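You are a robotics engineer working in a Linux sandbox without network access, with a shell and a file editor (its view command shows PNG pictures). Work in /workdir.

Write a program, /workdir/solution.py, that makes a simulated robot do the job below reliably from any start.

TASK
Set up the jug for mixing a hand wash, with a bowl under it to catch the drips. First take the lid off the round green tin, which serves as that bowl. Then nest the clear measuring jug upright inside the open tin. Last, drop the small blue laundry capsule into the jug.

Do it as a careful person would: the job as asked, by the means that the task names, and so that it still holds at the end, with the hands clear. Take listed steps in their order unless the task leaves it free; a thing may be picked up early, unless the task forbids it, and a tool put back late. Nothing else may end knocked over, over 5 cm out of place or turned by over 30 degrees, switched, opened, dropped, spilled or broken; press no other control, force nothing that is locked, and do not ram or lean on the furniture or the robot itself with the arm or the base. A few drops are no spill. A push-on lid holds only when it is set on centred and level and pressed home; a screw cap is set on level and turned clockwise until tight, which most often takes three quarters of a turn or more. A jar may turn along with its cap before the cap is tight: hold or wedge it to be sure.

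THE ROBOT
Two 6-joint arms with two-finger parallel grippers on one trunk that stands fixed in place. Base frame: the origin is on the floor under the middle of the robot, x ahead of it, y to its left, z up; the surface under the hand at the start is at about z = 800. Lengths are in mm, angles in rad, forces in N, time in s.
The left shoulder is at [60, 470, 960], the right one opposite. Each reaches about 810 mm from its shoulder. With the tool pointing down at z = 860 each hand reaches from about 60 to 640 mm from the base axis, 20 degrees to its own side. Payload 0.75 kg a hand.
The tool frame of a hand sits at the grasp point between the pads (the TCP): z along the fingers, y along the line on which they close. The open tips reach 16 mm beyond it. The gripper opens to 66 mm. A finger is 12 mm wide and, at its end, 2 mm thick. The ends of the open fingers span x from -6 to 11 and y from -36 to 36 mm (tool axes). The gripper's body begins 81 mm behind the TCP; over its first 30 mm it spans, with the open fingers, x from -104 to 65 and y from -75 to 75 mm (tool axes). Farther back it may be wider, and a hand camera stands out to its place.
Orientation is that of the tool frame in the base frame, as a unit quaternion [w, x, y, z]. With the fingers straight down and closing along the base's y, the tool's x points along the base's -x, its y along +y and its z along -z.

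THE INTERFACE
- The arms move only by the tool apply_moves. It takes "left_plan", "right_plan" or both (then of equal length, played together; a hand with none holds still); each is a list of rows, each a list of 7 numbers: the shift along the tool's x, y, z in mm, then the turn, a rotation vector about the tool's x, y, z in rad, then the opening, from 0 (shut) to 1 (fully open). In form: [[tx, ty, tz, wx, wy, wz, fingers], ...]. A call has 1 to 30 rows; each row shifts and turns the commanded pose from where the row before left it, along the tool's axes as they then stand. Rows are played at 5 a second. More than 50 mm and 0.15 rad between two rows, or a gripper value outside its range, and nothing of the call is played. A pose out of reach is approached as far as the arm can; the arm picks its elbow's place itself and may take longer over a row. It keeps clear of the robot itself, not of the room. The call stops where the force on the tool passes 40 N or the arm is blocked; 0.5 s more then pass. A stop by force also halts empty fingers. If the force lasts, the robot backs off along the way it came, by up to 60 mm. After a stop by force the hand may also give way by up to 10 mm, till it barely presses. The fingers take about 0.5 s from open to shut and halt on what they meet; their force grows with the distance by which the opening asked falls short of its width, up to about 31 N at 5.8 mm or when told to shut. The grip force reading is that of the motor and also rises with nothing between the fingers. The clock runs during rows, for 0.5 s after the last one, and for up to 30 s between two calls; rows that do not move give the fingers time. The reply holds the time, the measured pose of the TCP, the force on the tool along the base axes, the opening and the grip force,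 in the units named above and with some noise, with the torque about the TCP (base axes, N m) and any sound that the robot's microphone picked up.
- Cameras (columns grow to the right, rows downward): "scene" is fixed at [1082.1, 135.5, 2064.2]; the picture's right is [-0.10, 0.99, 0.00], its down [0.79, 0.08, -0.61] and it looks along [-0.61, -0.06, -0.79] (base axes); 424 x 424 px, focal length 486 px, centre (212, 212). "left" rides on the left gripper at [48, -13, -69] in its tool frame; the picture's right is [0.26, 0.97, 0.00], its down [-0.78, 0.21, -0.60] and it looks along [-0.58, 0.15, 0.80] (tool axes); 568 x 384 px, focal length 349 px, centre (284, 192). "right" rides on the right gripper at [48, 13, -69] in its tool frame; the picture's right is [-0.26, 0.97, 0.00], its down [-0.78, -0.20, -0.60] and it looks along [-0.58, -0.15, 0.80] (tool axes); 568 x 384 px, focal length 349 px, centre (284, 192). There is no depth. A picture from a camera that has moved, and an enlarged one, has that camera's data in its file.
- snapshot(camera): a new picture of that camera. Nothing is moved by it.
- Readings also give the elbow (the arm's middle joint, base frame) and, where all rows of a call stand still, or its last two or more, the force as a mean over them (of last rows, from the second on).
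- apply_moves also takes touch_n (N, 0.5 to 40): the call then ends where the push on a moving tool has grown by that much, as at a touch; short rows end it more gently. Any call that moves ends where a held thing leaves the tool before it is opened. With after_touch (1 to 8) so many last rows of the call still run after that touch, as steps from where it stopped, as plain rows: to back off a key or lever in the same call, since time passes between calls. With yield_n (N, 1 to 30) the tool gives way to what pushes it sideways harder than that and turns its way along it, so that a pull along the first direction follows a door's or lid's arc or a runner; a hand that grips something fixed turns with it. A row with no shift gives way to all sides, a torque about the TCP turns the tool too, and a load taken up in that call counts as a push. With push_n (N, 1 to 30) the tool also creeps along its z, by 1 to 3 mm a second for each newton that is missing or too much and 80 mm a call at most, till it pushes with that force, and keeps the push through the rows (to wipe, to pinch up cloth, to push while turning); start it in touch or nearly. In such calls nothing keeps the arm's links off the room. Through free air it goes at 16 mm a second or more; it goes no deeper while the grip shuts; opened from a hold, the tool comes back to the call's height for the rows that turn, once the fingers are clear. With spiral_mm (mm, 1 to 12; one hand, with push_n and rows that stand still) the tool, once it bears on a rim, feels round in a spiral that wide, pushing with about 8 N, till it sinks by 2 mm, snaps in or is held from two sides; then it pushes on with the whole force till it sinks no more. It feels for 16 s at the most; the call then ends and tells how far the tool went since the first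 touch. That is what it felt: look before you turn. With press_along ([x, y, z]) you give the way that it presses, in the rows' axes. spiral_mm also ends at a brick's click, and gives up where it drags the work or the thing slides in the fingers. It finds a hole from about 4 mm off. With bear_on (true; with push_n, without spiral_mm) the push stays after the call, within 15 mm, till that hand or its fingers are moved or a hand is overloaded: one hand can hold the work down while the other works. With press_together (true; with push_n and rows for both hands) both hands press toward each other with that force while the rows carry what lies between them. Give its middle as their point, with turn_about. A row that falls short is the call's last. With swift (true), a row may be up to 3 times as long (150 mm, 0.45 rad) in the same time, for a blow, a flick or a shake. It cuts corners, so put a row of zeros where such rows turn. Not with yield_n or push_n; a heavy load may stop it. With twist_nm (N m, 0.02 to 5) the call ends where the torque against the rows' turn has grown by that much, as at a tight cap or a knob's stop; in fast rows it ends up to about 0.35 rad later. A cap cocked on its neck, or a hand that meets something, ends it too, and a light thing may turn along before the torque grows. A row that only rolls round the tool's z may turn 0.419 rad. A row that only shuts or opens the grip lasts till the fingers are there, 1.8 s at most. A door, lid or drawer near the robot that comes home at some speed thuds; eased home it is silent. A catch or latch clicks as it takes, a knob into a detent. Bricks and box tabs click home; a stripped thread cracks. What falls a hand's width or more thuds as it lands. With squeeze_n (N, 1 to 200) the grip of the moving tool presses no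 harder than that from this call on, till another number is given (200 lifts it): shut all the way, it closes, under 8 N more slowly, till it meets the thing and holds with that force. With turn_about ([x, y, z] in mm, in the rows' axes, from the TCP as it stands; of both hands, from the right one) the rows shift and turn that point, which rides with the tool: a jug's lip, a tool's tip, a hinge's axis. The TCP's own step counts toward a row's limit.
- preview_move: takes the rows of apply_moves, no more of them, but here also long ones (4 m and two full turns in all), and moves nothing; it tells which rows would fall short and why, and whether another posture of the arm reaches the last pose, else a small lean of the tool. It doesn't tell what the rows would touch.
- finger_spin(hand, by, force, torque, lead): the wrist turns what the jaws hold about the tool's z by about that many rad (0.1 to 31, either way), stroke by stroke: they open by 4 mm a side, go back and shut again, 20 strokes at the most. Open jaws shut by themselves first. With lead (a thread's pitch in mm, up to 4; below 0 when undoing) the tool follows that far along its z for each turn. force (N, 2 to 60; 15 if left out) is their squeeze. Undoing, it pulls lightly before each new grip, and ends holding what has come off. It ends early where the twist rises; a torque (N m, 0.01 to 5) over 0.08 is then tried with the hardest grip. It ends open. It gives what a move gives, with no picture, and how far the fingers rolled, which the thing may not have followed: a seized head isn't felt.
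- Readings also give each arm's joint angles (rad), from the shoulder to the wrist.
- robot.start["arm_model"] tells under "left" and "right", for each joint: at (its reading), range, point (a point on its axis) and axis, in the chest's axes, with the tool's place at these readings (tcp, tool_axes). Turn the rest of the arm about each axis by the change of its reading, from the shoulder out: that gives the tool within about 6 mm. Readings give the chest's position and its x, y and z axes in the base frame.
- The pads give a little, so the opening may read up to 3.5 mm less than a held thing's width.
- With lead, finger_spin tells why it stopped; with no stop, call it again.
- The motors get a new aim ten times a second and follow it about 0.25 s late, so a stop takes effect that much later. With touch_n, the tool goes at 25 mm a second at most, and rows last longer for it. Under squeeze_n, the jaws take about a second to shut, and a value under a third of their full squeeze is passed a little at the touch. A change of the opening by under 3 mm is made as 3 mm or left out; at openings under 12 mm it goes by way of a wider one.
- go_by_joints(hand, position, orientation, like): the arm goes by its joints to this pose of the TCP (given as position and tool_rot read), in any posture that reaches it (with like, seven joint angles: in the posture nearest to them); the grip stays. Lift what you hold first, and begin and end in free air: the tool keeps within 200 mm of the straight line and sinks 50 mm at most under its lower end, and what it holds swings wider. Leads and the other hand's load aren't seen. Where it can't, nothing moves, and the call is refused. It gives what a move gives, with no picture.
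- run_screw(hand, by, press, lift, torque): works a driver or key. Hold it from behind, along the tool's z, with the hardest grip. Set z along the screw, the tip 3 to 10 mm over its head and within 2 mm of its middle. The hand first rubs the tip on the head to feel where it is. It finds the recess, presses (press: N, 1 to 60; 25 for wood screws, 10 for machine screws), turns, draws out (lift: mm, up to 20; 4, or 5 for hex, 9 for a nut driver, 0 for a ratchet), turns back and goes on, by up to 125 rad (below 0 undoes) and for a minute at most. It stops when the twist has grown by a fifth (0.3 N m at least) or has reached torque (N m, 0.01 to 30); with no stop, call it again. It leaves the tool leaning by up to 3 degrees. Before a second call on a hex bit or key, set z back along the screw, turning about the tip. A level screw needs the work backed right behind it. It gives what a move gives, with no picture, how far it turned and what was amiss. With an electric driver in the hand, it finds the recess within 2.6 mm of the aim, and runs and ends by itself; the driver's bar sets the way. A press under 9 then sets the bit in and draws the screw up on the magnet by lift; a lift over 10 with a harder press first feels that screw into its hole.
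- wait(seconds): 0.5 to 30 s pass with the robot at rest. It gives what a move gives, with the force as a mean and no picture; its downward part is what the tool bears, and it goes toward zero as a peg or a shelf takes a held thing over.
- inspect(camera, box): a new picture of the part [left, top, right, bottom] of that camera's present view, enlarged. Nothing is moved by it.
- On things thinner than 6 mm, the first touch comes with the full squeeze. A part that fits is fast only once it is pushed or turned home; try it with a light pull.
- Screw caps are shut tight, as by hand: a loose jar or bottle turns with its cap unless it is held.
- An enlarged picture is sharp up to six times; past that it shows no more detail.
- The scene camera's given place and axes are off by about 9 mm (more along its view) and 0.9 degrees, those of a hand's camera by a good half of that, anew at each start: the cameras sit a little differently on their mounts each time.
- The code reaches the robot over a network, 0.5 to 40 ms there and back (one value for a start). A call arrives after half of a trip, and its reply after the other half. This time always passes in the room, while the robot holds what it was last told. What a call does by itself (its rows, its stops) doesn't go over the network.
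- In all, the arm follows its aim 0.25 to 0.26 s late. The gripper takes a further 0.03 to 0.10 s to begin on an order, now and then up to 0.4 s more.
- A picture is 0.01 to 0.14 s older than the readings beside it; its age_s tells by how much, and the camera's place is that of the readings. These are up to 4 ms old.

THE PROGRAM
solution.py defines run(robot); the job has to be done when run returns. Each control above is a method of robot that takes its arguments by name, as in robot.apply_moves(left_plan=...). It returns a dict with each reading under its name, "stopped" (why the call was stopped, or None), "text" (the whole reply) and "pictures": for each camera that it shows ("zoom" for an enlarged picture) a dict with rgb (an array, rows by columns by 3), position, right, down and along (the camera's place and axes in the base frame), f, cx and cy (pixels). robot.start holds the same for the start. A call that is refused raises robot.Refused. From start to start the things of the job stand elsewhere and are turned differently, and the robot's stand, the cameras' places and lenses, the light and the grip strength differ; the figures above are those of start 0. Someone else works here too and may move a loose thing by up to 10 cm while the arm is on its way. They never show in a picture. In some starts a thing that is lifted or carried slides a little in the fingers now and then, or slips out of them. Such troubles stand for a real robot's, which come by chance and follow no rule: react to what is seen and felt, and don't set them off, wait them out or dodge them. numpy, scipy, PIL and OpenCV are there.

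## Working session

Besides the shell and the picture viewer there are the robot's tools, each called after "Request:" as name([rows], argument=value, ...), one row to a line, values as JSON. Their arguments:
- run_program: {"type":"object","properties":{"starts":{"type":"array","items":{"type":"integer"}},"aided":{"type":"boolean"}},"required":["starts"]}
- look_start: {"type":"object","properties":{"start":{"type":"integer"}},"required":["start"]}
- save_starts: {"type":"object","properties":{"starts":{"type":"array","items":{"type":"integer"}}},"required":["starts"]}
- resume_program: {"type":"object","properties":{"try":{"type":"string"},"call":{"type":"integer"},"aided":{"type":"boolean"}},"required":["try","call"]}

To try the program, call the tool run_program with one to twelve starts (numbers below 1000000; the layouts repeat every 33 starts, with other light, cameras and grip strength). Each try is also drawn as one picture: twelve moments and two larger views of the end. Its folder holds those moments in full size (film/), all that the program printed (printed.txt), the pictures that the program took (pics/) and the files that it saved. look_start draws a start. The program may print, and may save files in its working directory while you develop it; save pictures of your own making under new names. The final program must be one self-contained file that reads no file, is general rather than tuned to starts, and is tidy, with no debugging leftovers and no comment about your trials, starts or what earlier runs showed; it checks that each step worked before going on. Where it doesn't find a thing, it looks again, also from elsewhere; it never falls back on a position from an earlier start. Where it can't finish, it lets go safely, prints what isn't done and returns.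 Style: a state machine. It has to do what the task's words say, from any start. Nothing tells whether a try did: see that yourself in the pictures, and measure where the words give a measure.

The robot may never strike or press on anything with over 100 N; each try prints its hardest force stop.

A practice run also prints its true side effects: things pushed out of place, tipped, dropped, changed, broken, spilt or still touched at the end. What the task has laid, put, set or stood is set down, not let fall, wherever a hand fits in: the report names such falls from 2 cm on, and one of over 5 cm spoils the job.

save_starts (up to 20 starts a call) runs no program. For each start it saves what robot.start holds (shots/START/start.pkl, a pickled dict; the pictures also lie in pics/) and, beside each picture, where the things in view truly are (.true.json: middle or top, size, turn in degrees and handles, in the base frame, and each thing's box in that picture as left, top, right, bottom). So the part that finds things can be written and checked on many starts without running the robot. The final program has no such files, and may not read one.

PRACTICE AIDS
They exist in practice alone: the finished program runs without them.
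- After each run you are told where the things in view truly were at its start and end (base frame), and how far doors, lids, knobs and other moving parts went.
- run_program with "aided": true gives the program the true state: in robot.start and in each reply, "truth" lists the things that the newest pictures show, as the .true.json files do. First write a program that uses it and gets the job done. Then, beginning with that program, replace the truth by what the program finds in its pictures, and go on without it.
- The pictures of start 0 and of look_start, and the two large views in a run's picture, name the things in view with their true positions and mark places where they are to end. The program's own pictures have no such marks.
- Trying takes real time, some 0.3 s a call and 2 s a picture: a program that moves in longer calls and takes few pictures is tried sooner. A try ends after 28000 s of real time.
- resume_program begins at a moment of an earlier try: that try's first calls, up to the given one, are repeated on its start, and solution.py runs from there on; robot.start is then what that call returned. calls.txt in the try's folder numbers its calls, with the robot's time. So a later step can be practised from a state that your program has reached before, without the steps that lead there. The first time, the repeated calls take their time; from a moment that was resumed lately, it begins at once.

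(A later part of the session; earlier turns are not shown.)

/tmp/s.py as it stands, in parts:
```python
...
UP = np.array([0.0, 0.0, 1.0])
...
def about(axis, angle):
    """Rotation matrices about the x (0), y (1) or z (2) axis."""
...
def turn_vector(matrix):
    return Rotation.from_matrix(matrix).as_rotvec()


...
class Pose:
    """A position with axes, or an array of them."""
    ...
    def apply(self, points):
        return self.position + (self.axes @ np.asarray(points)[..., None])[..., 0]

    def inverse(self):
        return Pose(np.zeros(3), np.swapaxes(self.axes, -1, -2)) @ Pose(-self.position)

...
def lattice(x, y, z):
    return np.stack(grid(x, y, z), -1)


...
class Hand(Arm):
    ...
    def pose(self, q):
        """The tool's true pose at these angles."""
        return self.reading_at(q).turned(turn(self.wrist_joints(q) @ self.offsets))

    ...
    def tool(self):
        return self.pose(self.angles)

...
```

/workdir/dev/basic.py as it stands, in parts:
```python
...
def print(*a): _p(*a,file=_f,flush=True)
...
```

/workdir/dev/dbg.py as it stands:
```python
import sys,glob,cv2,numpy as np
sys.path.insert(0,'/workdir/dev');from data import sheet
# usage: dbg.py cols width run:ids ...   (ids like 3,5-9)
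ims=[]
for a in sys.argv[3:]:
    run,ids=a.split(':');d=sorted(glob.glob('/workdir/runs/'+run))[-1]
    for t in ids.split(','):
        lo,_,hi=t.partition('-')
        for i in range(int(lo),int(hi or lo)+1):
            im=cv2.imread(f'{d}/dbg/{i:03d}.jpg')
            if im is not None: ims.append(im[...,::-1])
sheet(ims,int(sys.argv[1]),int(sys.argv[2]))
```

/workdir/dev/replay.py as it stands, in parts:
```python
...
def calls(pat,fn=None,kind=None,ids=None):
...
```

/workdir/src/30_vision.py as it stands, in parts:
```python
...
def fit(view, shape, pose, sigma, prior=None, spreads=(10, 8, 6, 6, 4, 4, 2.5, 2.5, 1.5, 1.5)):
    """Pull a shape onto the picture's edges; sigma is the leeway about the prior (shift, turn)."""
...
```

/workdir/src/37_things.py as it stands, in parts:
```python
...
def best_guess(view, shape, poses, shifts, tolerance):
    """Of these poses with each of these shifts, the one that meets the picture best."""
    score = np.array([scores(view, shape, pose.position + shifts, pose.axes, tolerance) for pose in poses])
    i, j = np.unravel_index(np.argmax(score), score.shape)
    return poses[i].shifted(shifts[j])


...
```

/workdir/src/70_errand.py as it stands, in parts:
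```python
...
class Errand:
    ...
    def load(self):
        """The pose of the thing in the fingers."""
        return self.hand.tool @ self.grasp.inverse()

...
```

```bash
cd /workdir && python3 dev/dbg.py 3 560 '025_start232:30,31,33,35,37,39' && cat src/37_things.py
```

```text
# ---------------------------------------------------------------- things

def beads(count, radius, z, size):
    """A level ring of spheres."""
    return np.c_[radius * heading(ring(count)) + z * UP, np.full(count, size)]


@dataclass(frozen=True, eq=False)
class Kind:
    """What a thing looks like, and spheres along its edges that stand for its bulk."""
    name: str
    spheres: np.ndarray
    shape: object
    round_shape: object = None      # the same from all sides, for things whose yaw matters
    yaws: object = ()
    held_shape: object = None       # what shows of it in the fingers
    foot: float = 0.0               # height of its foot above the table
    tilts: tuple = ()               # in which it may rest, if it does not stand level
    slant: float = 0.0              # of the line of sight that shows it best

    @property
    def radius(self):
        return (norm(self.spheres[:, :2]) + self.spheres[:, 3]).max()

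    @property
    def foot_radius(self):
        low = self.spheres[self.spheres[:, 2] <= self.spheres[:, 3]]
        return (norm(low[:, :2]) + low[:, 3]).max(initial=CAPSULE_HALF[0])

    @property
    def is_level(self):
        """Whether it stands level for sure, and is large enough to show a camera's tilt."""
        return not self.tilts and self not in CAPSULES

    @property
    def height(self):
        return (self.spheres[:, 2] + self.spheres[:, 3]).max()


def capsule_kind(half):
    """The capsule with these half sizes, the last of them upright."""
    corners = lattice((-1, 1), (-1, 1), 1) * (half - 9) + half * UP
    return Kind("capsule", np.c_[corners, np.full(4, 10.0)], partial(box_shape, half),
                partial(round_box_shape, half), ring(24)[:12])


LID = Kind("lid", np.vstack([beads(20, LID_RADIUS - 8, 8, 8), beads(6, 35, 8, 8), (0, 0, 23, 11)]),
           lid_shape, held_shape=lid_shape)
SEATED_LID = replace(LID, shape=seated_lid_shape, foot=LID_SEAT)
TIN = Kind("tin", beads(28, TIN_RADIUS - 3, TIN_HEIGHT - 3, 4), open_tin_shape, slant=0.5)
JUG = Kind("jug", np.vstack([np.c_[jug_rim(ring(30)), np.full(30, 2.0)], beads(14, JUG_FOOT - 3, 3, 3),
                             [(74, 0, 130, 10), (91, 0, 128, 10), (92, 0, 86, 10), (92, 0, 44, 10)]]),
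           jug_shape, round_jug_shape, ring(36), jug_foot_shape)
TIPPED_LID = replace(LID, tilts=(0.0, 0.25, 0.5, 0.75))
TIPPED_JUG = replace(JUG, shape=tipped_jug_shape, round_shape=tipped_body_shape, tilts=tuple(np.arange(8) / 4))
TIPPED = {kind.name: kind for kind in (TIPPED_LID, TIPPED_JUG)}
CAPSULES = tuple(capsule_kind(CAPSULE_HALF[order]) for order in ([0, 1, 2], [0, 2, 1], [1, 2, 0]))


@dataclass(frozen=True)
class Thing:
    kind: Kind
    pose: Pose

    @property
    def position(self):
        return self.pose.position

    @property
    def up(self):
        """The direction in which its top points."""
        return self.pose.axes[:, 2] if self.kind.tilts else UP

    @property
    def cylinders(self):
        """Upright cylinders (x, y, top, radius) that stand for the thing as an obstacle."""
        radii = self.kind.spheres[:, 3:]
        return np.c_[self.pose.apply(self.kind.spheres[:, :3]) + radii * UP, radii]


def leeway(kind, tilt, spin=1e-4):
    """How freely a fit may shift, tilt and spin a thing."""
    tilt, spin = (0.02, 0.3) if kind in CAPSULES else (2 * tilt, 2 * tilt) if kind.tilts else (tilt, spin)
    return [30.0, 30.0, 10.0, tilt, tilt, spin]


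def best_of(sightings, least_support, least_seen):
    good = [s for s in sightings if s.support > least_support and s.seen > least_seen]
    return max(good, key=lambda sighting: sighting.merit, default=None)


def best_guess(view, shape, poses, shifts, tolerance):
    """Of these poses with each of these shifts, the one that meets the picture best."""
    score = np.array([scores(view, shape, pose.position + shifts, pose.axes, tolerance) for pose in poses])
    i, j = np.unravel_index(np.argmax(score), score.shape)
    return poses[i].shifted(shifts[j])


def fit_any_yaw(view, kind, pose):
    sighting = fit(view, kind.round_shape or kind.shape, pose, leeway(kind, 0.08))
    if kind.round_shape is None:
        return sighting
    ticks = np.linspace(-12, 12, 11) if kind in CAPSULES else 0.0
    turned = [sighting.pose @ Pose(np.zeros(3), about(2, yaw)) for yaw in kind.yaws]
    pose = best_guess(view, kind.shape, turned, lattice(ticks, ticks, 0.0), 3 if kind.tilts else 1)
    return fit(view, kind.shape, pose, leeway(kind, 0.08, 0.3))


def locate(view, kind, place, radius):
    """A clear sighting of a thing that stands within a radius of a place."""
    guess = Pose(on_table(place, kind.foot))
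    sightings = []
    for pose in search(view, kind.round_shape or kind.shape, guess, radius, (-9, -1, 7, 15, 23)):
        sighting = fit_any_yaw(view, kind, pose)
        shift = sighting.pose.position - guess.position
        stands = kind in CAPSULES or (-18 < shift[2] < 28 and sighting.pose.tilt < 0.16)
        if stands and norm(flat(shift)) < 1.3 * radius:
            sightings.append(sighting)
    return best_of(sightings, 0.63, 0.25)


def tipped_guesses(view, kind, place, radius):
    """The most promising poses of a thing that lies, leans or is propped up near a place."""
    ticks = np.arange(-radius, radius + 1, 10.0)
    shifts = lattice(ticks, ticks, (0.0, 28.0, 56.0))
    shifts = shifts[norm(flat(shifts)) <= radius]
    poses, merits = [], []
    for tilt in kind.tilts:
        for azimuth in ring(1 + int(28 * np.sin(tilt))):
            axes = about(2, azimuth) @ about(0, tilt)
            lowest = (kind.spheres[:, :3] @ axes[2] - kind.spheres[:, 3]).min()
            positions = on_table(place - axes[:, 2] * kind.height / 2, -lowest) + shifts
            score = scores(view, kind.round_shape or kind.shape, positions, axes, 5)
            poses.append(Pose(positions[np.argmax(score)], axes))
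            merits.append(score.max())
    return [poses[i] for i in np.argsort(merits)[-12:]]


def locate_tipped(views, kind, place, radius):
    """A sighting of a thing that does not stand level, on which several views agree."""
    sightings = []
    for view in views:
        for guess in tipped_guesses(view, kind, place, radius):
            pose = fit_any_yaw(view, kind, guess).pose
            fits = [fit(other, kind.shape, pose, [2.0] * 3 + [0.015] * 3) for other in views]
            sightings.append(replace(best_of(fits, -1, -1), support=min(f.support for f in fits),
                                     seen=min(f.seen for f in fits)))
    return best_of(sightings, 0.52, 0.65)


def locate_nested(view, jug, tin):
    """A clear sighting of the jug standing upright in a tin that has this pose."""
    ticks = np.arange(-22.0, 23.0, 2.0)
    shifts = lattice(ticks, ticks, (0.0, 3.0, 6.0))
    poses = [tin @ Pose(TIN_FLOOR * UP, about(2, jug.pose.yaw + yaw)) for yaw in np.linspace(-0.6, 0.6, 11)]
    guess = best_guess(view, jug_top_shape, poses, shifts[norm(shifts) < 23], 1)
    return best_of([fit(view, jug_top_shape, guess, [10.0, 10.0, 2.0, 0.02, 0.02, 0.3])], 0.48, 0.3)


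def track(view, thing, radius):
    """A clear sighting of a thing within a radius of where it is expected."""
    kind = thing.kind
    heights = np.linspace(-0.5, 0.5, 5) * min(radius, 30)
    guesses = [thing.pose] + search(view, kind.shape, thing.pose, radius, heights, count=2)
    sightings = [fit(view, kind.shape, pose, leeway(kind, 0.04), thing.pose) for pose in guesses]
    return best_of([s for s in sightings if norm(s.pose.position - thing.position) < radius], 0.43, 0.12)


def track_held(view, kind, tool, grasp):
    """A clear sighting of a held thing, which may have slid and swivelled between the pads."""
    view, shape, unmoved = copy(view), partial(reframed, kind.held_shape, grasp), Pose(np.zeros(3))
    view.pose = tool.inverse() @ view.pose
    slides = lattice(np.arange(-6, 7, 2), np.arange(-6, 7, 3), np.arange(-4, 39, 3))
    swivels = [Pose(np.zeros(3), about(1, angle)) for angle in np.linspace(-0.5, 0.5, 17)]
    sightings = []
    for guess in (unmoved, best_guess(view, shape, swivels, slides, 4)):
        slip = fit(view, shape, guess, [1.0, 0.5, 4.0, 0.025, 0.04, 0.05], unmoved)
        if (abs(slip.pose.position - 17 * UP) < (10, 5, 27)).all():
            sightings.append(replace(slip, pose=tool @ slip.pose @ grasp.inverse()))
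    return best_of(sightings, 0.5, 0.15)


def blue_in(view, jug):
    """Whether something of the capsule's colour and size lies on the jug's floor, in any pose."""
    offsets = lattice(np.arange(-70, 71, 2), np.arange(-70, 71, 2), 15)
    pixels = view.project(jug.pose.apply(offsets))
    blue = view.sees(pixels) & (view.sample("blue", pixels) > BLUE_INSIDE.contrast)
    inside = (blue & (norm(flat(offsets)) < JUG_FOOT)).sum()
    return 4 * inside > 450 and inside > 0.7 * blue.sum()
```

View /workdir/v/a.png

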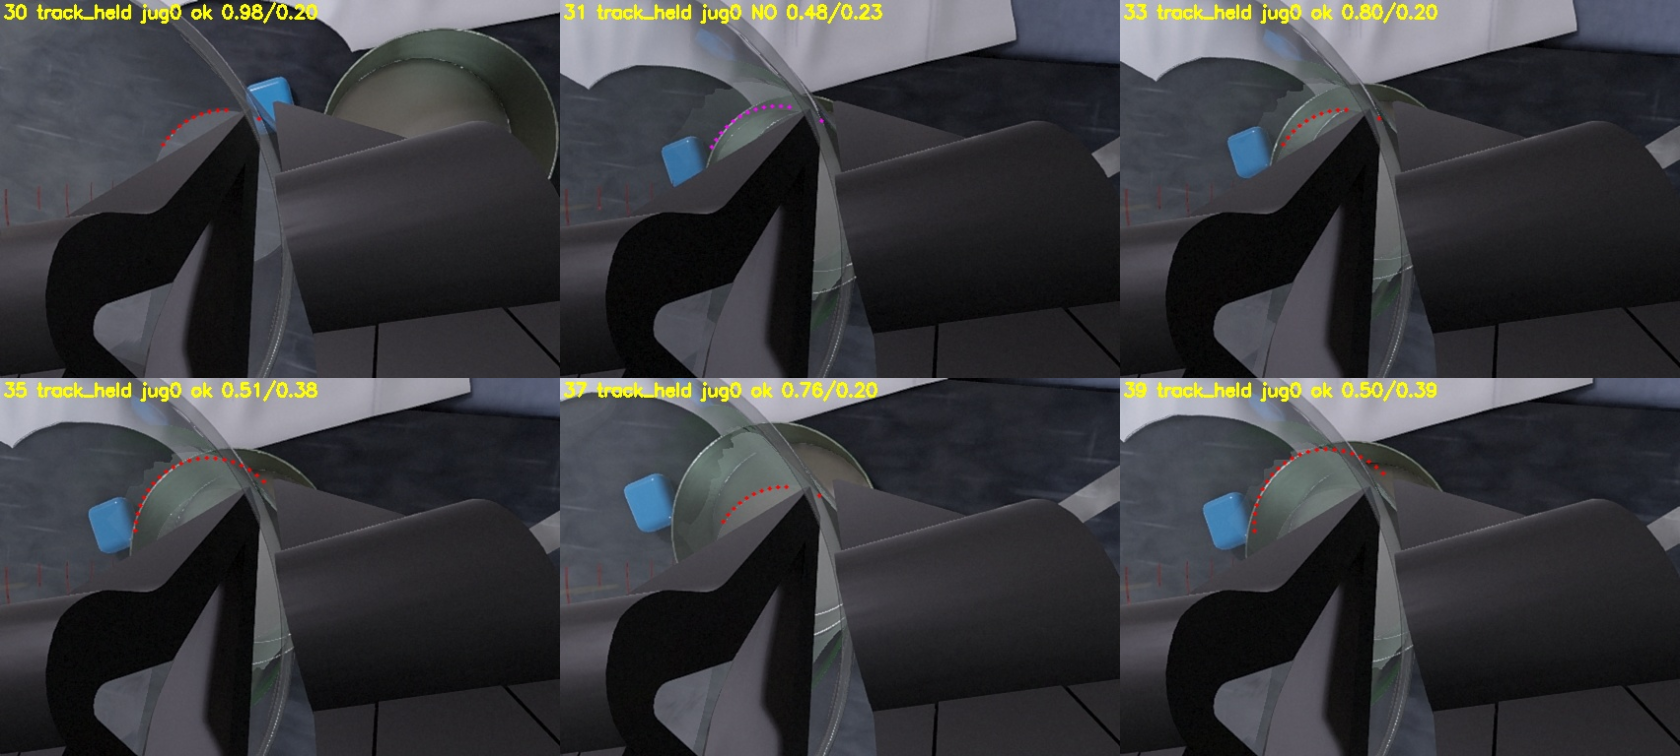

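```bash
cd /workdir && cat src/30_vision.py; cat dev/t_held.py; cat dev/replay.py
```

```text
# ---------------------------------------------------------------- pictures

@dataclass(frozen=True)
class Edge:
    """A kind of outline: its colour channel, its profile and a contrast that counts as strong."""
    channel: str
    profile: str        # "fall" or "rise" from the inside outward, "ridge", or "any" of these
    contrast: float
    clear: bool = False     # of clear plastic, which does not show against white


GREEN_INSIDE = Edge("green", "fall", 0.10)
GREEN_OUTSIDE = Edge("green", "rise", 0.10)
BLUE_INSIDE = Edge("blue", "fall", 0.15)
DARK_INSIDE = Edge("light", "rise", 0.15)
THIN_LINE = Edge("light", "ridge", 0.05)
METAL_RIM = Edge("light", "any", 0.15)
CLEAR_RIM = Edge("light", "ridge", 0.05, clear=True)
FAINT_RIM = Edge("light", "any", 0.08, clear=True)
HAZE_INSIDE = Edge("light", "fall", 0.06, clear=True)
WHITE = 145         # the least grey level of white things
ORIENTATIONS = 16
BATCH = 1500        # positions that are scored at a time


class View:
    """A picture with its camera's pose; valid marks the pixels that no arm hides."""

    def __init__(self, picture, pose=None):
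        self.rgb = picture["rgb"]
        self.pose = pose or given_pose(picture)
        self.f = picture["f"]
        self.centre = np.array([picture["cx"], picture["cy"]]) - 0.5
        self.size = np.array(self.rgb.shape[1::-1])
        self.valid = np.ones(self.rgb.shape[:2], np.uint8)
        r, g, b = cv2.split(cv2.GaussianBlur(self.rgb.astype(np.float32), (0, 0), 0.7))
        blue = np.min([g - r, 2.5 * (g - r) - 0.8 * (b - r), 0.7 * (b - r) + b - g], 0).clip(0) / (g + 20)
        self.channels = {"light": np.log((r + g + b) / 3 + 30),
                         "green": np.maximum(g - np.maximum(r, b), 0) / (g + 20),
                         "blue": cv2.morphologyEx(blue, cv2.MORPH_CLOSE, disc(7))}
        self.white = cv2.morphologyEx((r + g + b) / 3, cv2.MORPH_OPEN, disc(7)) > WHITE

    def project(self, points):
        local = (points - self.pose.position) @ self.pose.axes
        return self.centre + self.f * local[..., :2] / np.maximum(local[..., 2:], 3.0)

    def scale(self, point):
        """Pixels per millimetre at a point."""
        return self.f / max((point - self.pose.position) @ self.pose.axes[:, 2], 30.0)

    def sees(self, pixels, clear=False):
        inside = ((pixels > 2) & (pixels < self.size - 3)).all(-1)
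        u, v = np.moveaxis(np.where(inside[..., None], pixels + 0.5, 0).astype(np.int32), -1, 0)
        return inside & (self.valid[v, u] > 0) & ~(clear & self.white[v, u])

    def hide(self, points, margin):
        """Mark the convex outline of these points as hidden."""
        hull = cv2.convexHull(np.clip(self.project(points), -2e4, 2e4).astype(np.int32))
        cv2.fillConvexPoly(self.valid, hull, 0)
        cv2.polylines(self.valid, [hull], True, 0, 2 * margin + 1)

    def sample(self, channel, pixels):
        rows = pixels.reshape(len(pixels), -1, 2).astype(np.float32)
        return cv2.remap(self.channels[channel], rows, None, cv2.INTER_LINEAR,
                         borderMode=cv2.BORDER_REPLICATE).reshape(pixels.shape[:-1])

    @lru_cache(maxsize=10)
    def edge_maps(self, edge, width, tolerance):
        """For each outward direction, how sharp (0 to 255) such an edge is within tolerance of each pixel."""
        u, v = np.meshgrid(*[np.arange(-width - 7, width + 8, dtype=np.float32)] * 2)
        maps = np.empty((ORIENTATIONS, *self.valid.shape), np.uint8)
        for i in range(ORIENTATIONS // 2):
            c, s, _ = heading(2 * np.pi * i / ORIENTATIONS)
            bands = []
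            for shift in (-width, 0, width):
                kernel = np.exp(-(u * c + v * s - shift) ** 2 / 0.8 - (v * c - u * s) ** 2 / 12)
                bands.append(cv2.filter2D(self.channels[edge.channel], -1, kernel / kernel.sum()))
            for j, ordered in ((i, bands), (i + ORIENTATIONS // 2, bands[::-1])):
                maps[j] = cv2.dilate(255 * sharpness(edge_strength(edge, *ordered)), disc(tolerance))
        return maps


def disc(radius):
    return cv2.getStructuringElement(cv2.MORPH_ELLIPSE, (2 * radius + 1,) * 2)


def given_pose(picture):
    axes = np.stack([picture[name] for name in ("right", "down", "along")], -1)
    return Pose(np.array(picture["position"], float), Rotation.from_matrix(axes).as_matrix())


def edge_strength(edge, inner, middle, outer):
    fall = inner - outer
    ridge = middle - (inner + outer) / 2
    if edge.profile == "ridge":
        strength = ridge - 0.3 * abs(fall)
    elif edge.profile == "any":
        strength = np.maximum(abs(fall), 2 * ridge + 0.5 * abs(fall))
    else:
        strength = fall if edge.profile == "fall" else -fall
    return np.maximum(strength, 0) / edge.contrast


def sharpness(strength):
    return strength ** 2 / (strength ** 2 + 0.5)


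# ---------------------------------------------------------------- fitting shapes

@dataclass
class Curve:
    """Points of an outline in a thing's own axes; seen from the eye it runs anticlockwise."""
    edge: Edge
    points: np.ndarray
    tangents: np.ndarray
    weight: object = 1.0        # of each point; 0 where the thing hides it


@dataclass
class Sighting:
    """A fitted pose, the clear part of the outline in view, and the part of it in view."""
    pose: Pose
    support: float
    seen: float
    covariance: np.ndarray

    @property
    def merit(self):
        return self.support * min(self.seen + 0.3, 1)


def trace(view, curve, position, axes):
    """A curve's points in the base frame, their pixels and the outward normals there."""
    points = curve.points @ axes.T + position[..., None, :]
    pixels = view.project(points)
    along = unit(view.project(points + curve.tangents @ axes.T) - pixels)
    return points, pixels, along[..., ::-1] * (-1, 1)


def edge_width(view, curve, points):
    """Half the width, in pixels, over which this curve's profile is read."""
    if curve.edge.profile != "ridge":
        return 2
    return int(np.clip(round(1.5 * view.scale(points.reshape(-1, 3).mean(0))), 2, 6))


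def scores(view, shape, positions, axes, tolerance):
    """How well a shape's outline meets the picture's edges at each of these positions."""
    if len(positions) > BATCH:
        return np.concatenate([scores(view, shape, positions[i:i + BATCH], axes, tolerance)
                               for i in range(0, len(positions), BATCH)])
    total, weights, whole = 0.0, 0.0, 0.0
    for curve in shape((view.pose.position - positions) @ axes):
        points, pixels, normals = trace(view, curve, positions, axes)
        seen = view.sees(pixels, curve.edge.clear)
        u, v = np.moveaxis(np.where(seen[..., None], pixels + 0.5, 0).astype(np.int32), -1, 0)
        bins = np.round(bearing(normals) * ORIENTATIONS / (2 * np.pi)).astype(np.int32) % ORIENTATIONS
        maps = view.edge_maps(curve.edge, edge_width(view, curve, points), tolerance)
        total = total + (maps[bins, v, u] * seen * curve.weight).sum(-1)
        weights = weights + (seen * curve.weight).sum(-1)
        whole = whole + (np.ones(seen.shape) * curve.weight).sum(-1)
    return total / 255 / (weights + 0.25 * (whole - weights))


def search(view, shape, guess, radius, heights=(0.0,), count=3):
    """The most promising distinct positions of a shape within a radius of a guessed pose."""
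    scale = view.scale(guess.position + 60 * UP)
    step = max(radius / 36, 2.5 / scale)
    ticks = np.arange(-radius, radius + step, step)
    shifts = lattice(ticks, ticks, heights)
    positions = guess.position + shifts[norm(flat(shifts)) <= radius + step]
    score = scores(view, shape, positions, guess.axes, int(np.clip(0.55 * step * scale + 0.3, 1, 6)))
    return [Pose(positions[i], guess.axes) for i in peaks(positions, score, count, 14.0)]


def peaks(positions, score, count, spacing):
    """The indices of the best scores above zero whose positions lie apart."""
    found = []
    while len(found) < count and score.max(initial=0) > 0:
        found.append(np.argmax(score))
        score = np.where(norm(flat(positions - positions[found[-1]])) < spacing, 0, score)
    return found


def nearest_edges(view, curve, pose, spread):
    """For a curve's points: offset to the best edge along the normal, its sharpness, and Jacobian."""
    points, pixels, normals = trace(view, curve, pose.position, pose.axes)
    width = edge_width(view, curve, points)
    reach = np.ceil(2.5 * spread)
    offsets = np.arange(-reach - width, reach + width + 0.25, 0.5)
    across = pixels[:, None] + offsets[:, None] * normals[:, None]
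    along = (normals[:, ::-1] * (1, -1))[:, None]
    profile = np.mean([view.sample(curve.edge.channel, across + k * along)
                       for k in (-3, -1.5, 0, 1.5, 3)], 0)
    k = 2 * width
    strength = edge_strength(curve.edge, profile[:, :-2 * k], profile[:, k:-k], profile[:, 2 * k:])
    offsets = offsets[k + 1:-k - 1]
    before, here, after = strength[:, :-2], strength[:, 1:-1], strength[:, 2:]
    merit = (here >= before) * (here >= after) * sharpness(here) * here ** 0.3
    best = np.argmax(merit * np.exp(-0.5 * (offsets / (1.3 * spread)) ** 2), 1)
    found = sharpness(here[np.arange(len(best)), best]) * (merit.max(1) > 0)
    gradient = np.stack([((view.project(points + 0.1 * e) - pixels) * normals).sum(-1) / 0.1
                         for e in np.eye(3)], -1)
    jacobian = np.hstack([gradient, np.cross(points - pose.position, gradient)])
    weight = curve.weight * np.ones(len(points))
    return offsets[best], found, jacobian, weight * view.sees(pixels, curve.edge.clear), weight


def fit(view, shape, pose, sigma, prior=None, spreads=(10, 8, 6, 6, 4, 4, 2.5, 2.5, 1.5, 1.5)):
    """Pull a shape onto the picture's edges; sigma is the leeway about the prior (shift, turn)."""
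    prior = prior or pose
    stiffness = np.diag(1 / np.square(sigma))
    for spread in spreads:
        curves = shape(pose.inverse().apply(view.pose.position))
        offset, found, jacobian, seen, weight = map(
            np.concatenate, zip(*(nearest_edges(view, c, pose, spread) for c in curves)))
        noise = np.hypot(0.8, 0.25 * norm(jacobian[:, :3]))
        pull = np.r_[prior.position - pose.position, turn_vector(prior.axes @ pose.axes.T)]
        step = np.zeros(6)
        for _ in range(4):
            misfit = (offset - jacobian @ step) / np.maximum(0.5 * spread, noise)
            trust = seen * found / (1 + misfit ** 2) / noise ** 2
            normal = (jacobian.T * trust) @ jacobian + stiffness
            step = np.linalg.solve(normal, (jacobian.T * trust) @ offset + stiffness @ pull)
        pose = Pose(pose.position + step[:3], turn(step[3:]) @ pose.axes)
    close = np.exp(-((offset - jacobian @ step) / (2 * noise)) ** 4)
    return Sighting(pose, float((seen * found * close).sum() / max(seen.sum(), 1.0)),
                    float(seen.sum() / weight.sum()), np.linalg.inv(normal))
from replay import *
import re
def th(view,kind,tool,grasp,sigma,ys,tol=4):
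    view, shape, unmoved = copy(view), partial(reframed, kind.held_shape, grasp), Pose(np.zeros(3))
    view.pose = tool.inverse() @ view.pose
    slides = lattice(np.arange(-6, 7, 2), ys, np.arange(-4, 39, 3))
    swivels = [Pose(np.zeros(3), about(1, angle)) for angle in np.linspace(-0.5, 0.5, 17)]
    out=[]
    for guess in (unmoved, best_guess(view, shape, swivels, slides, tol)):
        slip = fit(view, shape, guess, sigma, unmoved)
        if (abs(slip.pose.position - 17 * UP) < (10, 5, 27)).all(): out.append(replace(slip, pose=tool @ slip.pose @ grasp.inverse()))
    return max(out,key=lambda s:s.merit,default=None)
V={'old':([1,.5,2,.01,.03,.003],(-1.5,0,1.5)),'new':([1,.5,4,.025,.04,.05],(-6,-3,0,3,6))}
R={k:[] for k in V};ids=[]
for id,v,fn,a,e in calls(sys.argv[1],'track_held','jug'):
    run,i=id.split(':');L=open(f'/workdir/runs/{run}/out.txt').read().split(f' #{i} track_held')[0]
    base=np.array(re.findall(r'track jug0 ok.*err \[(.*)\]',L)[-1].split(),float)
    t=e['truth']['measuring jug'];ids.append(id)
    for k in V:
        s=th(v,*a,*V[k])
        R[k].append([s.support,s.seen,*(s.pose.apply((14,0,72))-t['centre']-base),np.degrees(s.pose.tilt),t.get('tilt',0)] if s else [0]*7)
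pickle.dump((ids,R),open('/tmp/held.pk','wb'))
for k in V:
    r=np.array(R[k])
    for lo,hi in((0,.5),(.5,.6),(.6,.7),(.7,.8),(.8,1.1)):
        m=(r[:,0]>=lo)&(r[:,0]<hi)
        if m.any(): print(k,lo,m.sum(),'z rms %.1f max %.0f'%(np.sqrt((r[m,4]**2).mean()),abs(r[m,4]).max()),'xy rms %.1f'%np.sqrt((r[m,2:4]**2).sum(1).mean()),'tilt %.1f'%r[m,5].mean())
r=np.array(R['new'])
for i in np.nonzero((r[:,0]>.5)&(abs(r[:,4])>9))[0][:14]: print(ids[i],(r[i]*(100,100,1,1,1,1,1)).round())
from env import *
KN={('lid',1):TIPPED_LID,('jug',1):TIPPED_JUG,('lid',0):LID,('lid',46):SEATED_LID,('tin',0):TIN,('jug',0):JUG,('capsule',0):CAPSULES[0]}
def calls(pat,fn=None,kind=None,ids=None):
    for run in sorted(glob.glob('/workdir/runs/'+pat)):
        want={}
        for f in sorted(glob.glob(run+'/dbg/*.pk')):
            i=int(f[-6:-3]);n,name,vp,valid,args,vn=pickle.load(open(f,'rb'))
            if (fn and name!=fn) or (kind and args[0][1]!=kind) or (ids and i not in ids): continue
            a=[Thing(KN[z[1],int(z[2])],Pose(z[3],z[4])) if z[0]=='T' else KN[z[1],int(z[2])] if z[0]=='K' else Pose(z[1],z[2]) if z[0]=='P' else z[1] for z in args]
            want.setdefault(vn,[]).append((i,name,vp,valid,a))
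        if not want: continue
        with open(run+'/log.pk','rb') as f:
            while want:
                e=pickle.load(f)
                for i,name,vp,valid,a in want.pop(e['n'],[]):
                    p=dict(list(e['reply']['pictures'].values())[0]);p['rgb']=cv2.imdecode(p['rgb'],1)
                    v=View(p,Pose(*vp));v.valid=cv2.imdecode(valid,0)
                    yield os.path.basename(run)+':%d'%i,v,globals()[name],a,e
def brief(s): return 'NO' if not s else f"{s.support:.2f}/{s.seen:.2f} {s.pose.position} t{np.degrees(s.pose.tilt):.1f} y{np.degrees(s.pose.yaw):.0f}"
```

```bash
cd /workdir && ls runs | cut -d_ -f1 | uniq -c | tr '\n' ' '; grep -h 'track_held jug' runs/0{17,18,19,20,22,23,24,25}*/out.txt | wc -l; cat src/35_shapes.py
```

```text
      6 009       2 012       4 013       1 014       4 015      10 016       3 017      10 018      12 019      10 020      12 021      10 022      12 023      12 024      12 025 546


# ---------------------------------------------------------------- the things' shapes
# A shape gives the curves that an eye at a place in the thing's own axes sees. The origin
# is the middle of the thing's foot; the jug's x points to its handle.

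TABLE = 800.0
TIN_RADIUS, TIN_HEIGHT, TIN_FLOOR = 73.3, 60.0, 4.0
LID_RADIUS, LID_EDGE, LID_SEAT = 75.6, 12.5, 46.0
KNOB_RADIUS, KNOB_HEIGHT = 10.1, 29.7
JUG_RIM, JUG_FOOT, JUG_HEIGHT = 58.8, 49.0, 144.0
JUG_WALL = ((46.4, -1.0), (56.3, JUG_HEIGHT))       # rim and foot stand out from it
SPOUT_LENGTH, SPOUT_ANGLE = 11.6, 0.31
HANDLE_BAR, HANDLE_HALF, HANDLE_HEIGHT = 96.0, np.array([5.4, 10.4, 0.0]), 134.0
CAPSULE_HALF, CAPSULE_ROUNDING = np.array([21.4, 18.8, 10.2]), 8.5


def on_table(place, height=0.0):
    """The point at a height above the table, straight over or under a place."""
    return flat(place) + (TABLE + height) * UP


def ring(count):
    return (np.arange(count) + 0.5) * 2 * np.pi / count


def circle(edge, radius, z, angles, weight=1.0):
    radial = heading(angles)
    points = radial * np.asarray(radius)[..., None] + UP * np.asarray(z)[..., None]
    return Curve(edge, points, np.cross(UP, radial), weight)


def facing_limit(eye, low, high):
    """Cosine of the angle from the eye's bearing up to which a cone's wall faces it."""
    radius = low[0] + (high[0] - low[0]) * (eye[..., 2] - low[1]) / (high[1] - low[1])
    return (radius / np.maximum(norm(eye[..., :2]), 1e-6))[..., None]


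def facing(eye, low, high, angles):
    return np.cos(angles - bearing(eye)[..., None]) > facing_limit(eye, low, high)


def cone_sides(edge, eye, low, high, count, weight=1.0):
    """The two straight sides of a cone between rings given as (radius, z)."""
    limit = facing_limit(eye, low, high)
    sign = np.repeat([1.0, -1.0], count)
    s = np.tile(np.linspace(0.1, 0.85, count), 2)[:, None]
    radial = heading(bearing(eye)[..., None] + sign * np.arccos(np.clip(limit, -1, 1)))
    foot, top = radial * low[0] + UP * low[1], radial * high[0] + UP * high[1]
    return Curve(edge, foot + s * (top - foot), sign[:, None] * unit(top - foot), weight * (limit < 0.75))


def cone_ends(edge, eye, low, high, count, weight=1.0):
    """The round parts of a cone's outline: its foot in front, its top behind."""
    front = facing(eye, low, high, ring(count))
    return circle(edge, np.where(front, low[0], high[0]), np.where(front, low[1], high[1]),
                  ring(count), weight)


def knob_outline(eye):
    return cone_ends(GREEN_OUTSIDE, eye, (KNOB_RADIUS, KNOB_HEIGHT - 1), (KNOB_RADIUS, KNOB_HEIGHT + 1), 16, 0.7)


def lid_shape(eye):
    return [cone_ends(GREEN_INSIDE, eye, (LID_RADIUS, 0), (LID_RADIUS, LID_EDGE), 56), knob_outline(eye)]


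def seated_lid_shape(eye):
    """The lid with the tin under it."""
    low, high = (TIN_RADIUS, -LID_SEAT), (LID_RADIUS, LID_EDGE)
    return [cone_ends(GREEN_INSIDE, eye, low, high, 56), cone_sides(GREEN_INSIDE, eye, low, high, 3),
            knob_outline(eye)]


def through_mouth(eye, points):
    """Whether points inside the tin are seen through its mouth."""
    rays = eye[..., None, :] - points
    return norm(flat(points + rays * (TIN_HEIGHT - points[..., 2:]) / rays[..., 2:])) < TIN_RADIUS - 3


def open_tin_shape(eye):
    angles = ring(56)
    wall = facing(eye, (TIN_RADIUS + 30, 0), (TIN_RADIUS + 30, 1), angles)
    floor = circle(THIN_LINE, TIN_RADIUS - 1.2, TIN_FLOOR, angles)
    return [circle(METAL_RIM, TIN_RADIUS, TIN_HEIGHT, angles, 1.0 * ~wall),
            circle(GREEN_OUTSIDE, TIN_RADIUS, TIN_HEIGHT - 1.6, angles, 1.0 * wall),
            circle(GREEN_INSIDE, TIN_RADIUS, 0.0, angles, 1.0 * wall),
            replace(floor, weight=0.5 * through_mouth(eye, floor.points))]


def jug_rim(angles):
    spout = SPOUT_LENGTH * np.exp(-(wrap(angles - np.pi) / SPOUT_ANGLE) ** 2)
    return heading(angles) * (JUG_RIM + spout)[:, None] + UP * JUG_HEIGHT


def jug_foot_shape(eye, count=56):
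    return [circle(HAZE_INSIDE, JUG_FOOT, 2.0, ring(count))]


def jug_body(eye):
    return jug_foot_shape(eye, 28) + [cone_sides(HAZE_INSIDE, eye, *JUG_WALL, 5, 0.5)]


def jug_top_shape(eye):
    """The jug's rim and the top of its handle."""
    rim = jug_rim(ring(64))
    side = np.repeat([1.0, -1.0], 4)
    handle = np.c_[np.tile([64, 71, 78, 85], 2), side * HANDLE_HALF[1], np.full(8, HANDLE_HEIGHT)]
    return [Curve(CLEAR_RIM, rim, unit(jug_rim(ring(64) + 0.01) - rim)),
            Curve(HAZE_INSIDE, handle, side[:, None] * (-1.0, 0, 0))]


def round_jug_shape(eye):
    """The jug without what tells its yaw."""
    return [circle(CLEAR_RIM, JUG_RIM, JUG_HEIGHT, ring(56))] + jug_body(eye)


def jug_shape(eye):
    return jug_top_shape(eye) + jug_body(eye)


def foreshortened(curve, eye):
    """A curve whose points count by the length that they seem to have."""
    rays = unit(eye[..., None, :] - curve.points)
    return replace(curve, weight=curve.weight * norm(np.cross(curve.tangents, rays)))


def tipped_body_shape(eye, rim=circle(FAINT_RIM, JUG_RIM, JUG_HEIGHT, ring(32))):
    """The jug from any side, without what tells its yaw."""
    inside = facing_limit(eye, *JUG_WALL) > 0.8
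    foot = circle(HAZE_INSIDE, *JUG_WALL[0], ring(28), 1.3 * (inside | facing(eye, *JUG_WALL, ring(28))))
    return [foreshortened(curve, eye) for curve in (rim, foot, cone_sides(HAZE_INSIDE, eye, *JUG_WALL, 10, 1.5))]


def tipped_jug_shape(eye):
    """The jug from any side, with its spout and its handle."""
    sign = np.repeat([1.0, -1.0], 8)
    outward = heading(bearing(eye)[..., None] + sign * np.pi / 2)
    bar = np.tile(np.linspace((HANDLE_BAR - 1.2, 0, 48), (HANDLE_BAR + 1.2, 0, 116), 8), (2, 1))
    handle = Curve(HAZE_INSIDE, bar + HANDLE_HALF * unit(HANDLE_HALF * outward), sign[:, None] * UP)
    rim, bridge = jug_top_shape(eye)
    return (tipped_body_shape(eye, replace(rim, edge=FAINT_RIM, weight=0.5))
            + [foreshortened(handle, eye), replace(bridge, weight=1.0 * (unit(eye - bar[-1])[..., 2:] > 0.8))])


def round_box_shape(half, eye):
    radius = 1.1 * half[:2].mean()
    return [cone_ends(BLUE_INSIDE, eye, (radius, 6.0), (radius, 2 * half[2] - 6), 20)]


def box_shape(half, eye):
    """The outline of a box with rounded edges."""
    slide = np.tile([-0.8, -0.4, 0, 0.4, 0.8, 1, 1, 1], 4)[:, None]
    face = np.repeat(np.arange(4), 8) * np.pi / 2
    outward = heading(face + np.tile([0, 0, 0, 0, 0, 1, 2, 3], 4) * np.pi / 8)
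    core = half - CAPSULE_ROUNDING
    waist = (heading(face) + slide * heading(face + np.pi / 2)) * core + UP * half[2]
    tangents = np.cross(UP, outward)
    normals = unit(np.cross(tangents, eye[..., None, :] - waist - CAPSULE_ROUNDING * outward))
    points = waist + CAPSULE_ROUNDING * normals + UP * core * np.sign(normals)
    return [Curve(BLUE_INSIDE, points, tangents)]


def reframed(shape, frame, eye):
    """A shape in other axes, whose pose is given in its own."""
    return [replace(curve, points=(curve.points - frame.position) @ frame.axes,
                    tangents=curve.tangents @ frame.axes) for curve in shape(frame.apply(eye))]


def nested_shape(jug_in_tin, eye):
    """The jug with the tin around it."""
    return jug_top_shape(eye) + reframed(open_tin_shape, jug_in_tin, eye)


def fingers_shape(gap, camera):
    """The outline of the fingers, in tool axes that are shifted to the hand's camera."""
    back = np.linspace(3, 42, 14)[:, None]
    outer, inner = np.array([0.196, 0.469, -1.0]), np.array([-0.372, 0.105, -1.0])
    tip = np.array([0, gap / 2 + 0.17, TIP_LENGTH])
    lines = [((7.77, 0.88, 0) + back[:12] * outer, -outer), ((-2.25, 0, 0) + back * inner, inner),
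             (np.linspace((-0.75, 0, 0), (6.25, 0, 0), 5), np.array([-1.0, 0, 0]))]
    curves = [Curve(DARK_INSIDE, (tip + points) * (1, sign, 1) - camera, sign * tangent * (1, sign, 1))
              for sign in (1, -1) for points, tangent in lines]
    return lambda eye: curves
```

```bash
cd /workdir/dev && cat > t_held2.py <<'E'
from replay import *
import re
def th(view,kind,tool,grasp):
    view, shape, unmoved = copy(view), partial(reframed, kind.held_shape, grasp), Pose(np.zeros(3))
    view.pose = tool.inverse() @ view.pose
    slides = lattice(np.arange(-6, 7, 2), np.arange(-6, 7, 3), np.arange(-4, 39, 3))
    swivels = [Pose(np.zeros(3), about(1, angle)) for angle in np.linspace(-0.5, 0.5, 17)]
    out=[]
    for guess in (unmoved, best_guess(view, shape, swivels, slides, 4)):
        slip = fit(view, shape, guess, [1.0, 0.5, 4.0, 0.025, 0.04, 0.05], unmoved)
        out.append((replace(slip, pose=tool @ slip.pose @ grasp.inverse()),(abs(slip.pose.position - 17 * UP) < (10, 5, 27)).all(),np.r_[slip.pose.position,np.degrees(turn_vector(slip.pose.axes))]))
    return out
R=[]
for pat in sys.argv[2:]:
  for id,v,fn,a,e in calls(pat,'track_held','jug'):
    run,i=id.split(':');L=open(f'/workdir/runs/{run}/out.txt').read().split(f' #{i} track_held')[0]
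    m=re.findall(r'track jug(\d) ok.*err \[(.*)\]',L)
    if not m or m[-1][0]!='0': continue
    base=np.array(m[-1][1].split(),float)
    t=e['truth'].get('measuring jug')
    if not t: continue
    o=th(v,*a)
    nom=(a[1]@a[2].inverse()).apply((14,0,72))-t['centre']-base
    R.append((id,nom,[(s.support,s.seen,ok,s.pose.apply((14,0,72))-t['centre']-base,sl) for s,ok,sl in o]))
pickle.dump(R,open(sys.argv[1],'wb'))
print(len(R))
E
(python3 t_held2.py /tmp/h1.pk '018*' '019*' '020*' & python3 t_held2.py /tmp/h2.pk '022*' '023*' '024*' '025*'; wait) 2>&1 | tail
```

```text
148
360
```

```bash
cd /workdir/dev && cat > /tmp/an.py <<'E'
import pickle,numpy as np
np.set_printoptions(precision=0,suppress=True,linewidth=200)
R=pickle.load(open('/tmp/h1.pk','rb'))+pickle.load(open('/tmp/h2.pk','rb'))
n=np.linalg.norm
for id,nom,o in R:
    a,b=o
    if n(a[3]-b[3])>5 and b[2] and b[0]>0.45 and b[1]>.15:
        print(id.replace('_start',':'),'nom %.0f'%n(nom),'| %.2f/%.2f e%.0f'%(a[0],a[1],n(a[3])),'| %.2f/%.2f e%.0f'%(b[0],b[1],n(b[3])),b[4], '<' if b[0]*min(b[1]+.3,1)>a[0]*min(a[1]+.3,1) and b[0]>.5 else '')
E
python3 /tmp/an.py | tr -s ' ' | tail -90
```

```text
018:102:29 nom 12 | 0.56/0.27 e13 | 0.46/0.43 e22 [ 1. -0. -1. 1. 7. 8.] 
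018:102:33 nom 12 | 0.62/0.29 e13 | 0.53/0.38 e18 [ 1. 0. -0. 0. 5. 5.] 
018:124:45 nom 7 | 0.60/0.43 e5 | 0.49/0.50 e12 [-0. 0. 7. 1. -1. 4.] 
018:124:47 nom 7 | 0.64/0.43 e5 | 0.69/0.45 e8 [-0. 0. 2. 1. -0. 3.] <
018:134:29 nom 11 | 0.39/0.71 e11 | 0.74/0.66 e5 [ 1. 0. 0. -1. 5. 4.] <
018:140:27 nom 3 | 0.75/0.46 e11 | 0.89/0.52 e3 [ 0. -0. -1. -0. -1. -2.] <
018:142:29 nom 7 | 0.66/0.45 e7 | 0.50/0.46 e13 [ 1. 0. -1. -1. 5. 3.] 
018:142:31 nom 7 | 0.60/0.45 e6 | 0.45/0.50 e11 [ 0. -0. -2. 1. 4. 4.] 
018:144:29 nom 12 | 0.18/0.55 e9 | 0.70/0.61 e6 [ 1. 0. -8. -0. 3. 5.] <
019:129:68 nom 8 | 0.60/0.39 e6 | 0.47/0.46 e8 [ 1. 0. 2. -1. 7. 3.] 
019:151:29 nom 8 | 0.35/0.43 e6 | 0.67/0.52 e4 [ 1. 0. 3. -1. 7. 3.] <
019:153:35 nom 10 | 0.23/0.46 e9 | 0.61/0.55 e5 [ 0. 0. -3. -3. 4. -6.] <
019:153:37 nom 10 | 0.20/0.46 e9 | 0.60/0.55 e5 [ 0. 0. -3. -3. 4. -6.] <
019:154:30 nom 11 | 0.18/0.55 e7 | 0.53/0.59 e4 [ 1. 0. -9. -3. 8. 1.] <
019:161:31 nom 9 | 0.23/0.27 e10 | 0.45/0.45 e11 [ 1. 0. -0. -4. 12. -1.] 
019:164:29 nom 5 | 0.23/0.55 e7 | 0.66/0.59 e4 [ 0. -0. -4. 2. 2. 4.] <
019:164:31 nom 4 | 0.29/0.57 e3 | 0.66/0.61 e10 [-0. -0. 8. 3. 2. 2.] <
019:164:33 nom 4 | 0.32/0.57 e5 | 0.67/0.59 e5 [-0. -0. 2. 3. 3. 2.] <
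022:167:68 nom 9 | 0.46/0.57 e7 | 0.53/0.61 e6 [ 1. -0. -8. 2. 7. -4.] <
022:182:141 nom 15 | 0.18/0.54 e11 | 0.75/0.61 e7 [ 1. 0. 1. -1. 7. 4.] <
022:184:57 nom 3 | 0.84/0.68 e6 | 0.84/0.70 e1 [-0. 0. -2. 0. 0. 2.] <
022:189:41 nom 7 | 0.15/0.64 e4 | 0.81/0.57 e6 [ 0. -0. 1. 0. 8. -2.] <
023:166:190 nom 8 | 0.12/0.68 e7 | 0.93/0.55 e6 [ 0. -0. 3. 0. 9. -0.] <
023:172:86 nom 12 | 0.72/0.66 e6 | 0.53/0.61 e5 [ 1. -0. -6. 3. 8. -3.] 
023:174:86 nom 5 | 0.37/0.61 e11 | 0.77/0.52 e5 [ 0. -0. -6. 2. 1. 4.] <
023:174:88 nom 6 | 0.33/0.57 e20 | 0.74/0.52 e4 [ 0. 0. -6. 2. 0. 5.] <
023:178:78 nom 9 | 0.49/0.68 e17 | 0.73/0.66 e2 [ 1. -0. -8. -1. 1. -4.] <
024:212:31 nom 9 | 0.64/0.48 e9 | 0.47/0.48 e5 [ 1. 0. -5. -2. 5. -1.] 
024:212:33 nom 7 | 0.71/0.48 e8 | 0.49/0.55 e9 [ 0. 0. 1. -1. 7. 1.] 
024:215:30 nom 10 | 0.15/0.68 e9 | 0.86/0.62 e6 [ 1. 0. 5. -1. 6. -6.] <
024:215:33 nom 12 | 0.15/0.77 e15 | 0.72/0.62 e8 [ 1. -0. -1. -1. 8. -6.] <
024:215:35 nom 12 | 0.26/0.80 e15 | 0.72/0.62 e8 [ 1. -0. 1. -1. 7. -6.] <
024:215:37 nom 13 | 0.27/0.68 e15 | 0.48/0.64 e15 [ 0. 0. 12. -0. 7. -3.] 
024:215:39 nom 13 | 0.25/0.70 e15 | 0.49/0.64 e14 [ 0. 0. 12. -0. 6. -4.] 
024:216:76 nom 5 | 0.53/0.52 e6 | 0.45/0.55 e9 [ 0. 0. -7. 1. -1. 3.] 
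024:220:39 nom 31 | 0.16/0.64 e25 | 0.96/0.62 e7 [-1. -0. 26. 1. 6. 1.] <
024:220:40 nom 31 | 0.29/0.59 e20 | 0.96/0.59 e9 [-0. -0. 26. 0. 6. 3.] <
024:220:43 nom 30 | 0.17/0.62 e25 | 0.71/0.59 e10 [ 0. -0. 20. -0. 7. 2.] <
024:220:45 nom 31 | 0.22/0.59 e25 | 0.72/0.59 e10 [ 0. -0. 20. -1. 6. 2.] <
024:220:47 nom 31 | 0.14/0.62 e27 | 0.70/0.59 e11 [ 0. -0. 20. -1. 6. 2.] <
024:220:49 nom 30 | 0.10/0.57 e32 | 0.81/0.59 e10 [ 0. -0. 20. -1. 7. 2.] <
024:220:51 nom 30 | 0.12/0.57 e33 | 0.80/0.59 e10 [ 0. -0. 20. -1. 6. 3.] <
024:222:31 nom 5 | 0.38/0.59 e8 | 0.70/0.61 e4 [ 1. -0. -6. 1. 2. -1.] <
025:225:32 nom 11 | 0.33/0.46 e5 | 0.47/0.55 e8 [ 1. 0. 5. -1. 10. 5.] 
025:227:33 nom 4 | 0.60/0.50 e5 | 0.55/0.52 e8 [-0. -0. 7. 1. -1. 1.] 
025:227:36 nom 4 | 0.60/0.48 e4 | 0.53/0.52 e7 [-0. -0. 6. 1. -1. 1.] 
025:229:46 nom 11 | 0.24/0.34 e8 | 0.52/0.45 e8 [ 0. 0. 4. 0. 5. -2.] <
025:229:50 nom 12 | 0.26/0.32 e13 | 0.79/0.43 e6 [ 0. -0. 1. 0. 4. -3.] <
025:229:51 nom 12 | 0.24/0.34 e12 | 0.80/0.43 e5 [ 0. -0. 1. 0. 4. -3.] <
025:230:31 nom 7 | 0.19/0.52 e2 | 0.53/0.68 e20 [ 0. 0. 3. -6. 9. -3.] <
025:232:33 nom 10 | 0.80/0.20 e11 | 0.63/0.30 e13 [ 0. 0. 2. -0. 4. 2.] 
025:232:35 nom 10 | 0.66/0.21 e10 | 0.51/0.38 e17 [ 1. -0. 1. 1. 6. 6.] <
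025:232:39 nom 10 | 0.52/0.21 e10 | 0.50/0.39 e18 [1. 0. 1. 0. 8. 6.] <
025:232:41 nom 13 | 0.70/0.21 e14 | 0.52/0.50 e26 [ 1. 0. 5. -5. 15. 1.] <
025:232:45 nom 11 | 0.51/0.23 e11 | 0.54/0.39 e19 [ 1. -0. 3. 0. 7. 6.] <
025:240:45 nom 10 | 0.22/0.66 e17 | 0.72/0.62 e5 [0. 0. 4. 0. 3. 1.] <
025:255:35 nom 3 | 0.33/0.55 e6 | 0.68/0.50 e4 [ 1. -0. -5. 2. 4. -2.] <
```

```bash
cd /workdir && sed -i 's/    return best_of(sightings, 0.5, 0.15)/    return best_of(sightings, 0.58, 0.15)/' src/37_things.py && grep -n '0.58, 0.15' src/37_things.py && cat src/*.py > solution.py && cp solution.py bak/v4.py && python3 -c "import solution" && python3 -m pyflakes solution.py; wc solution.py
```

```text
182:    return best_of(sightings, 0.58, 0.15)
 1868  9839 83319 solution.py
python3.13: No module named pyflakes
```

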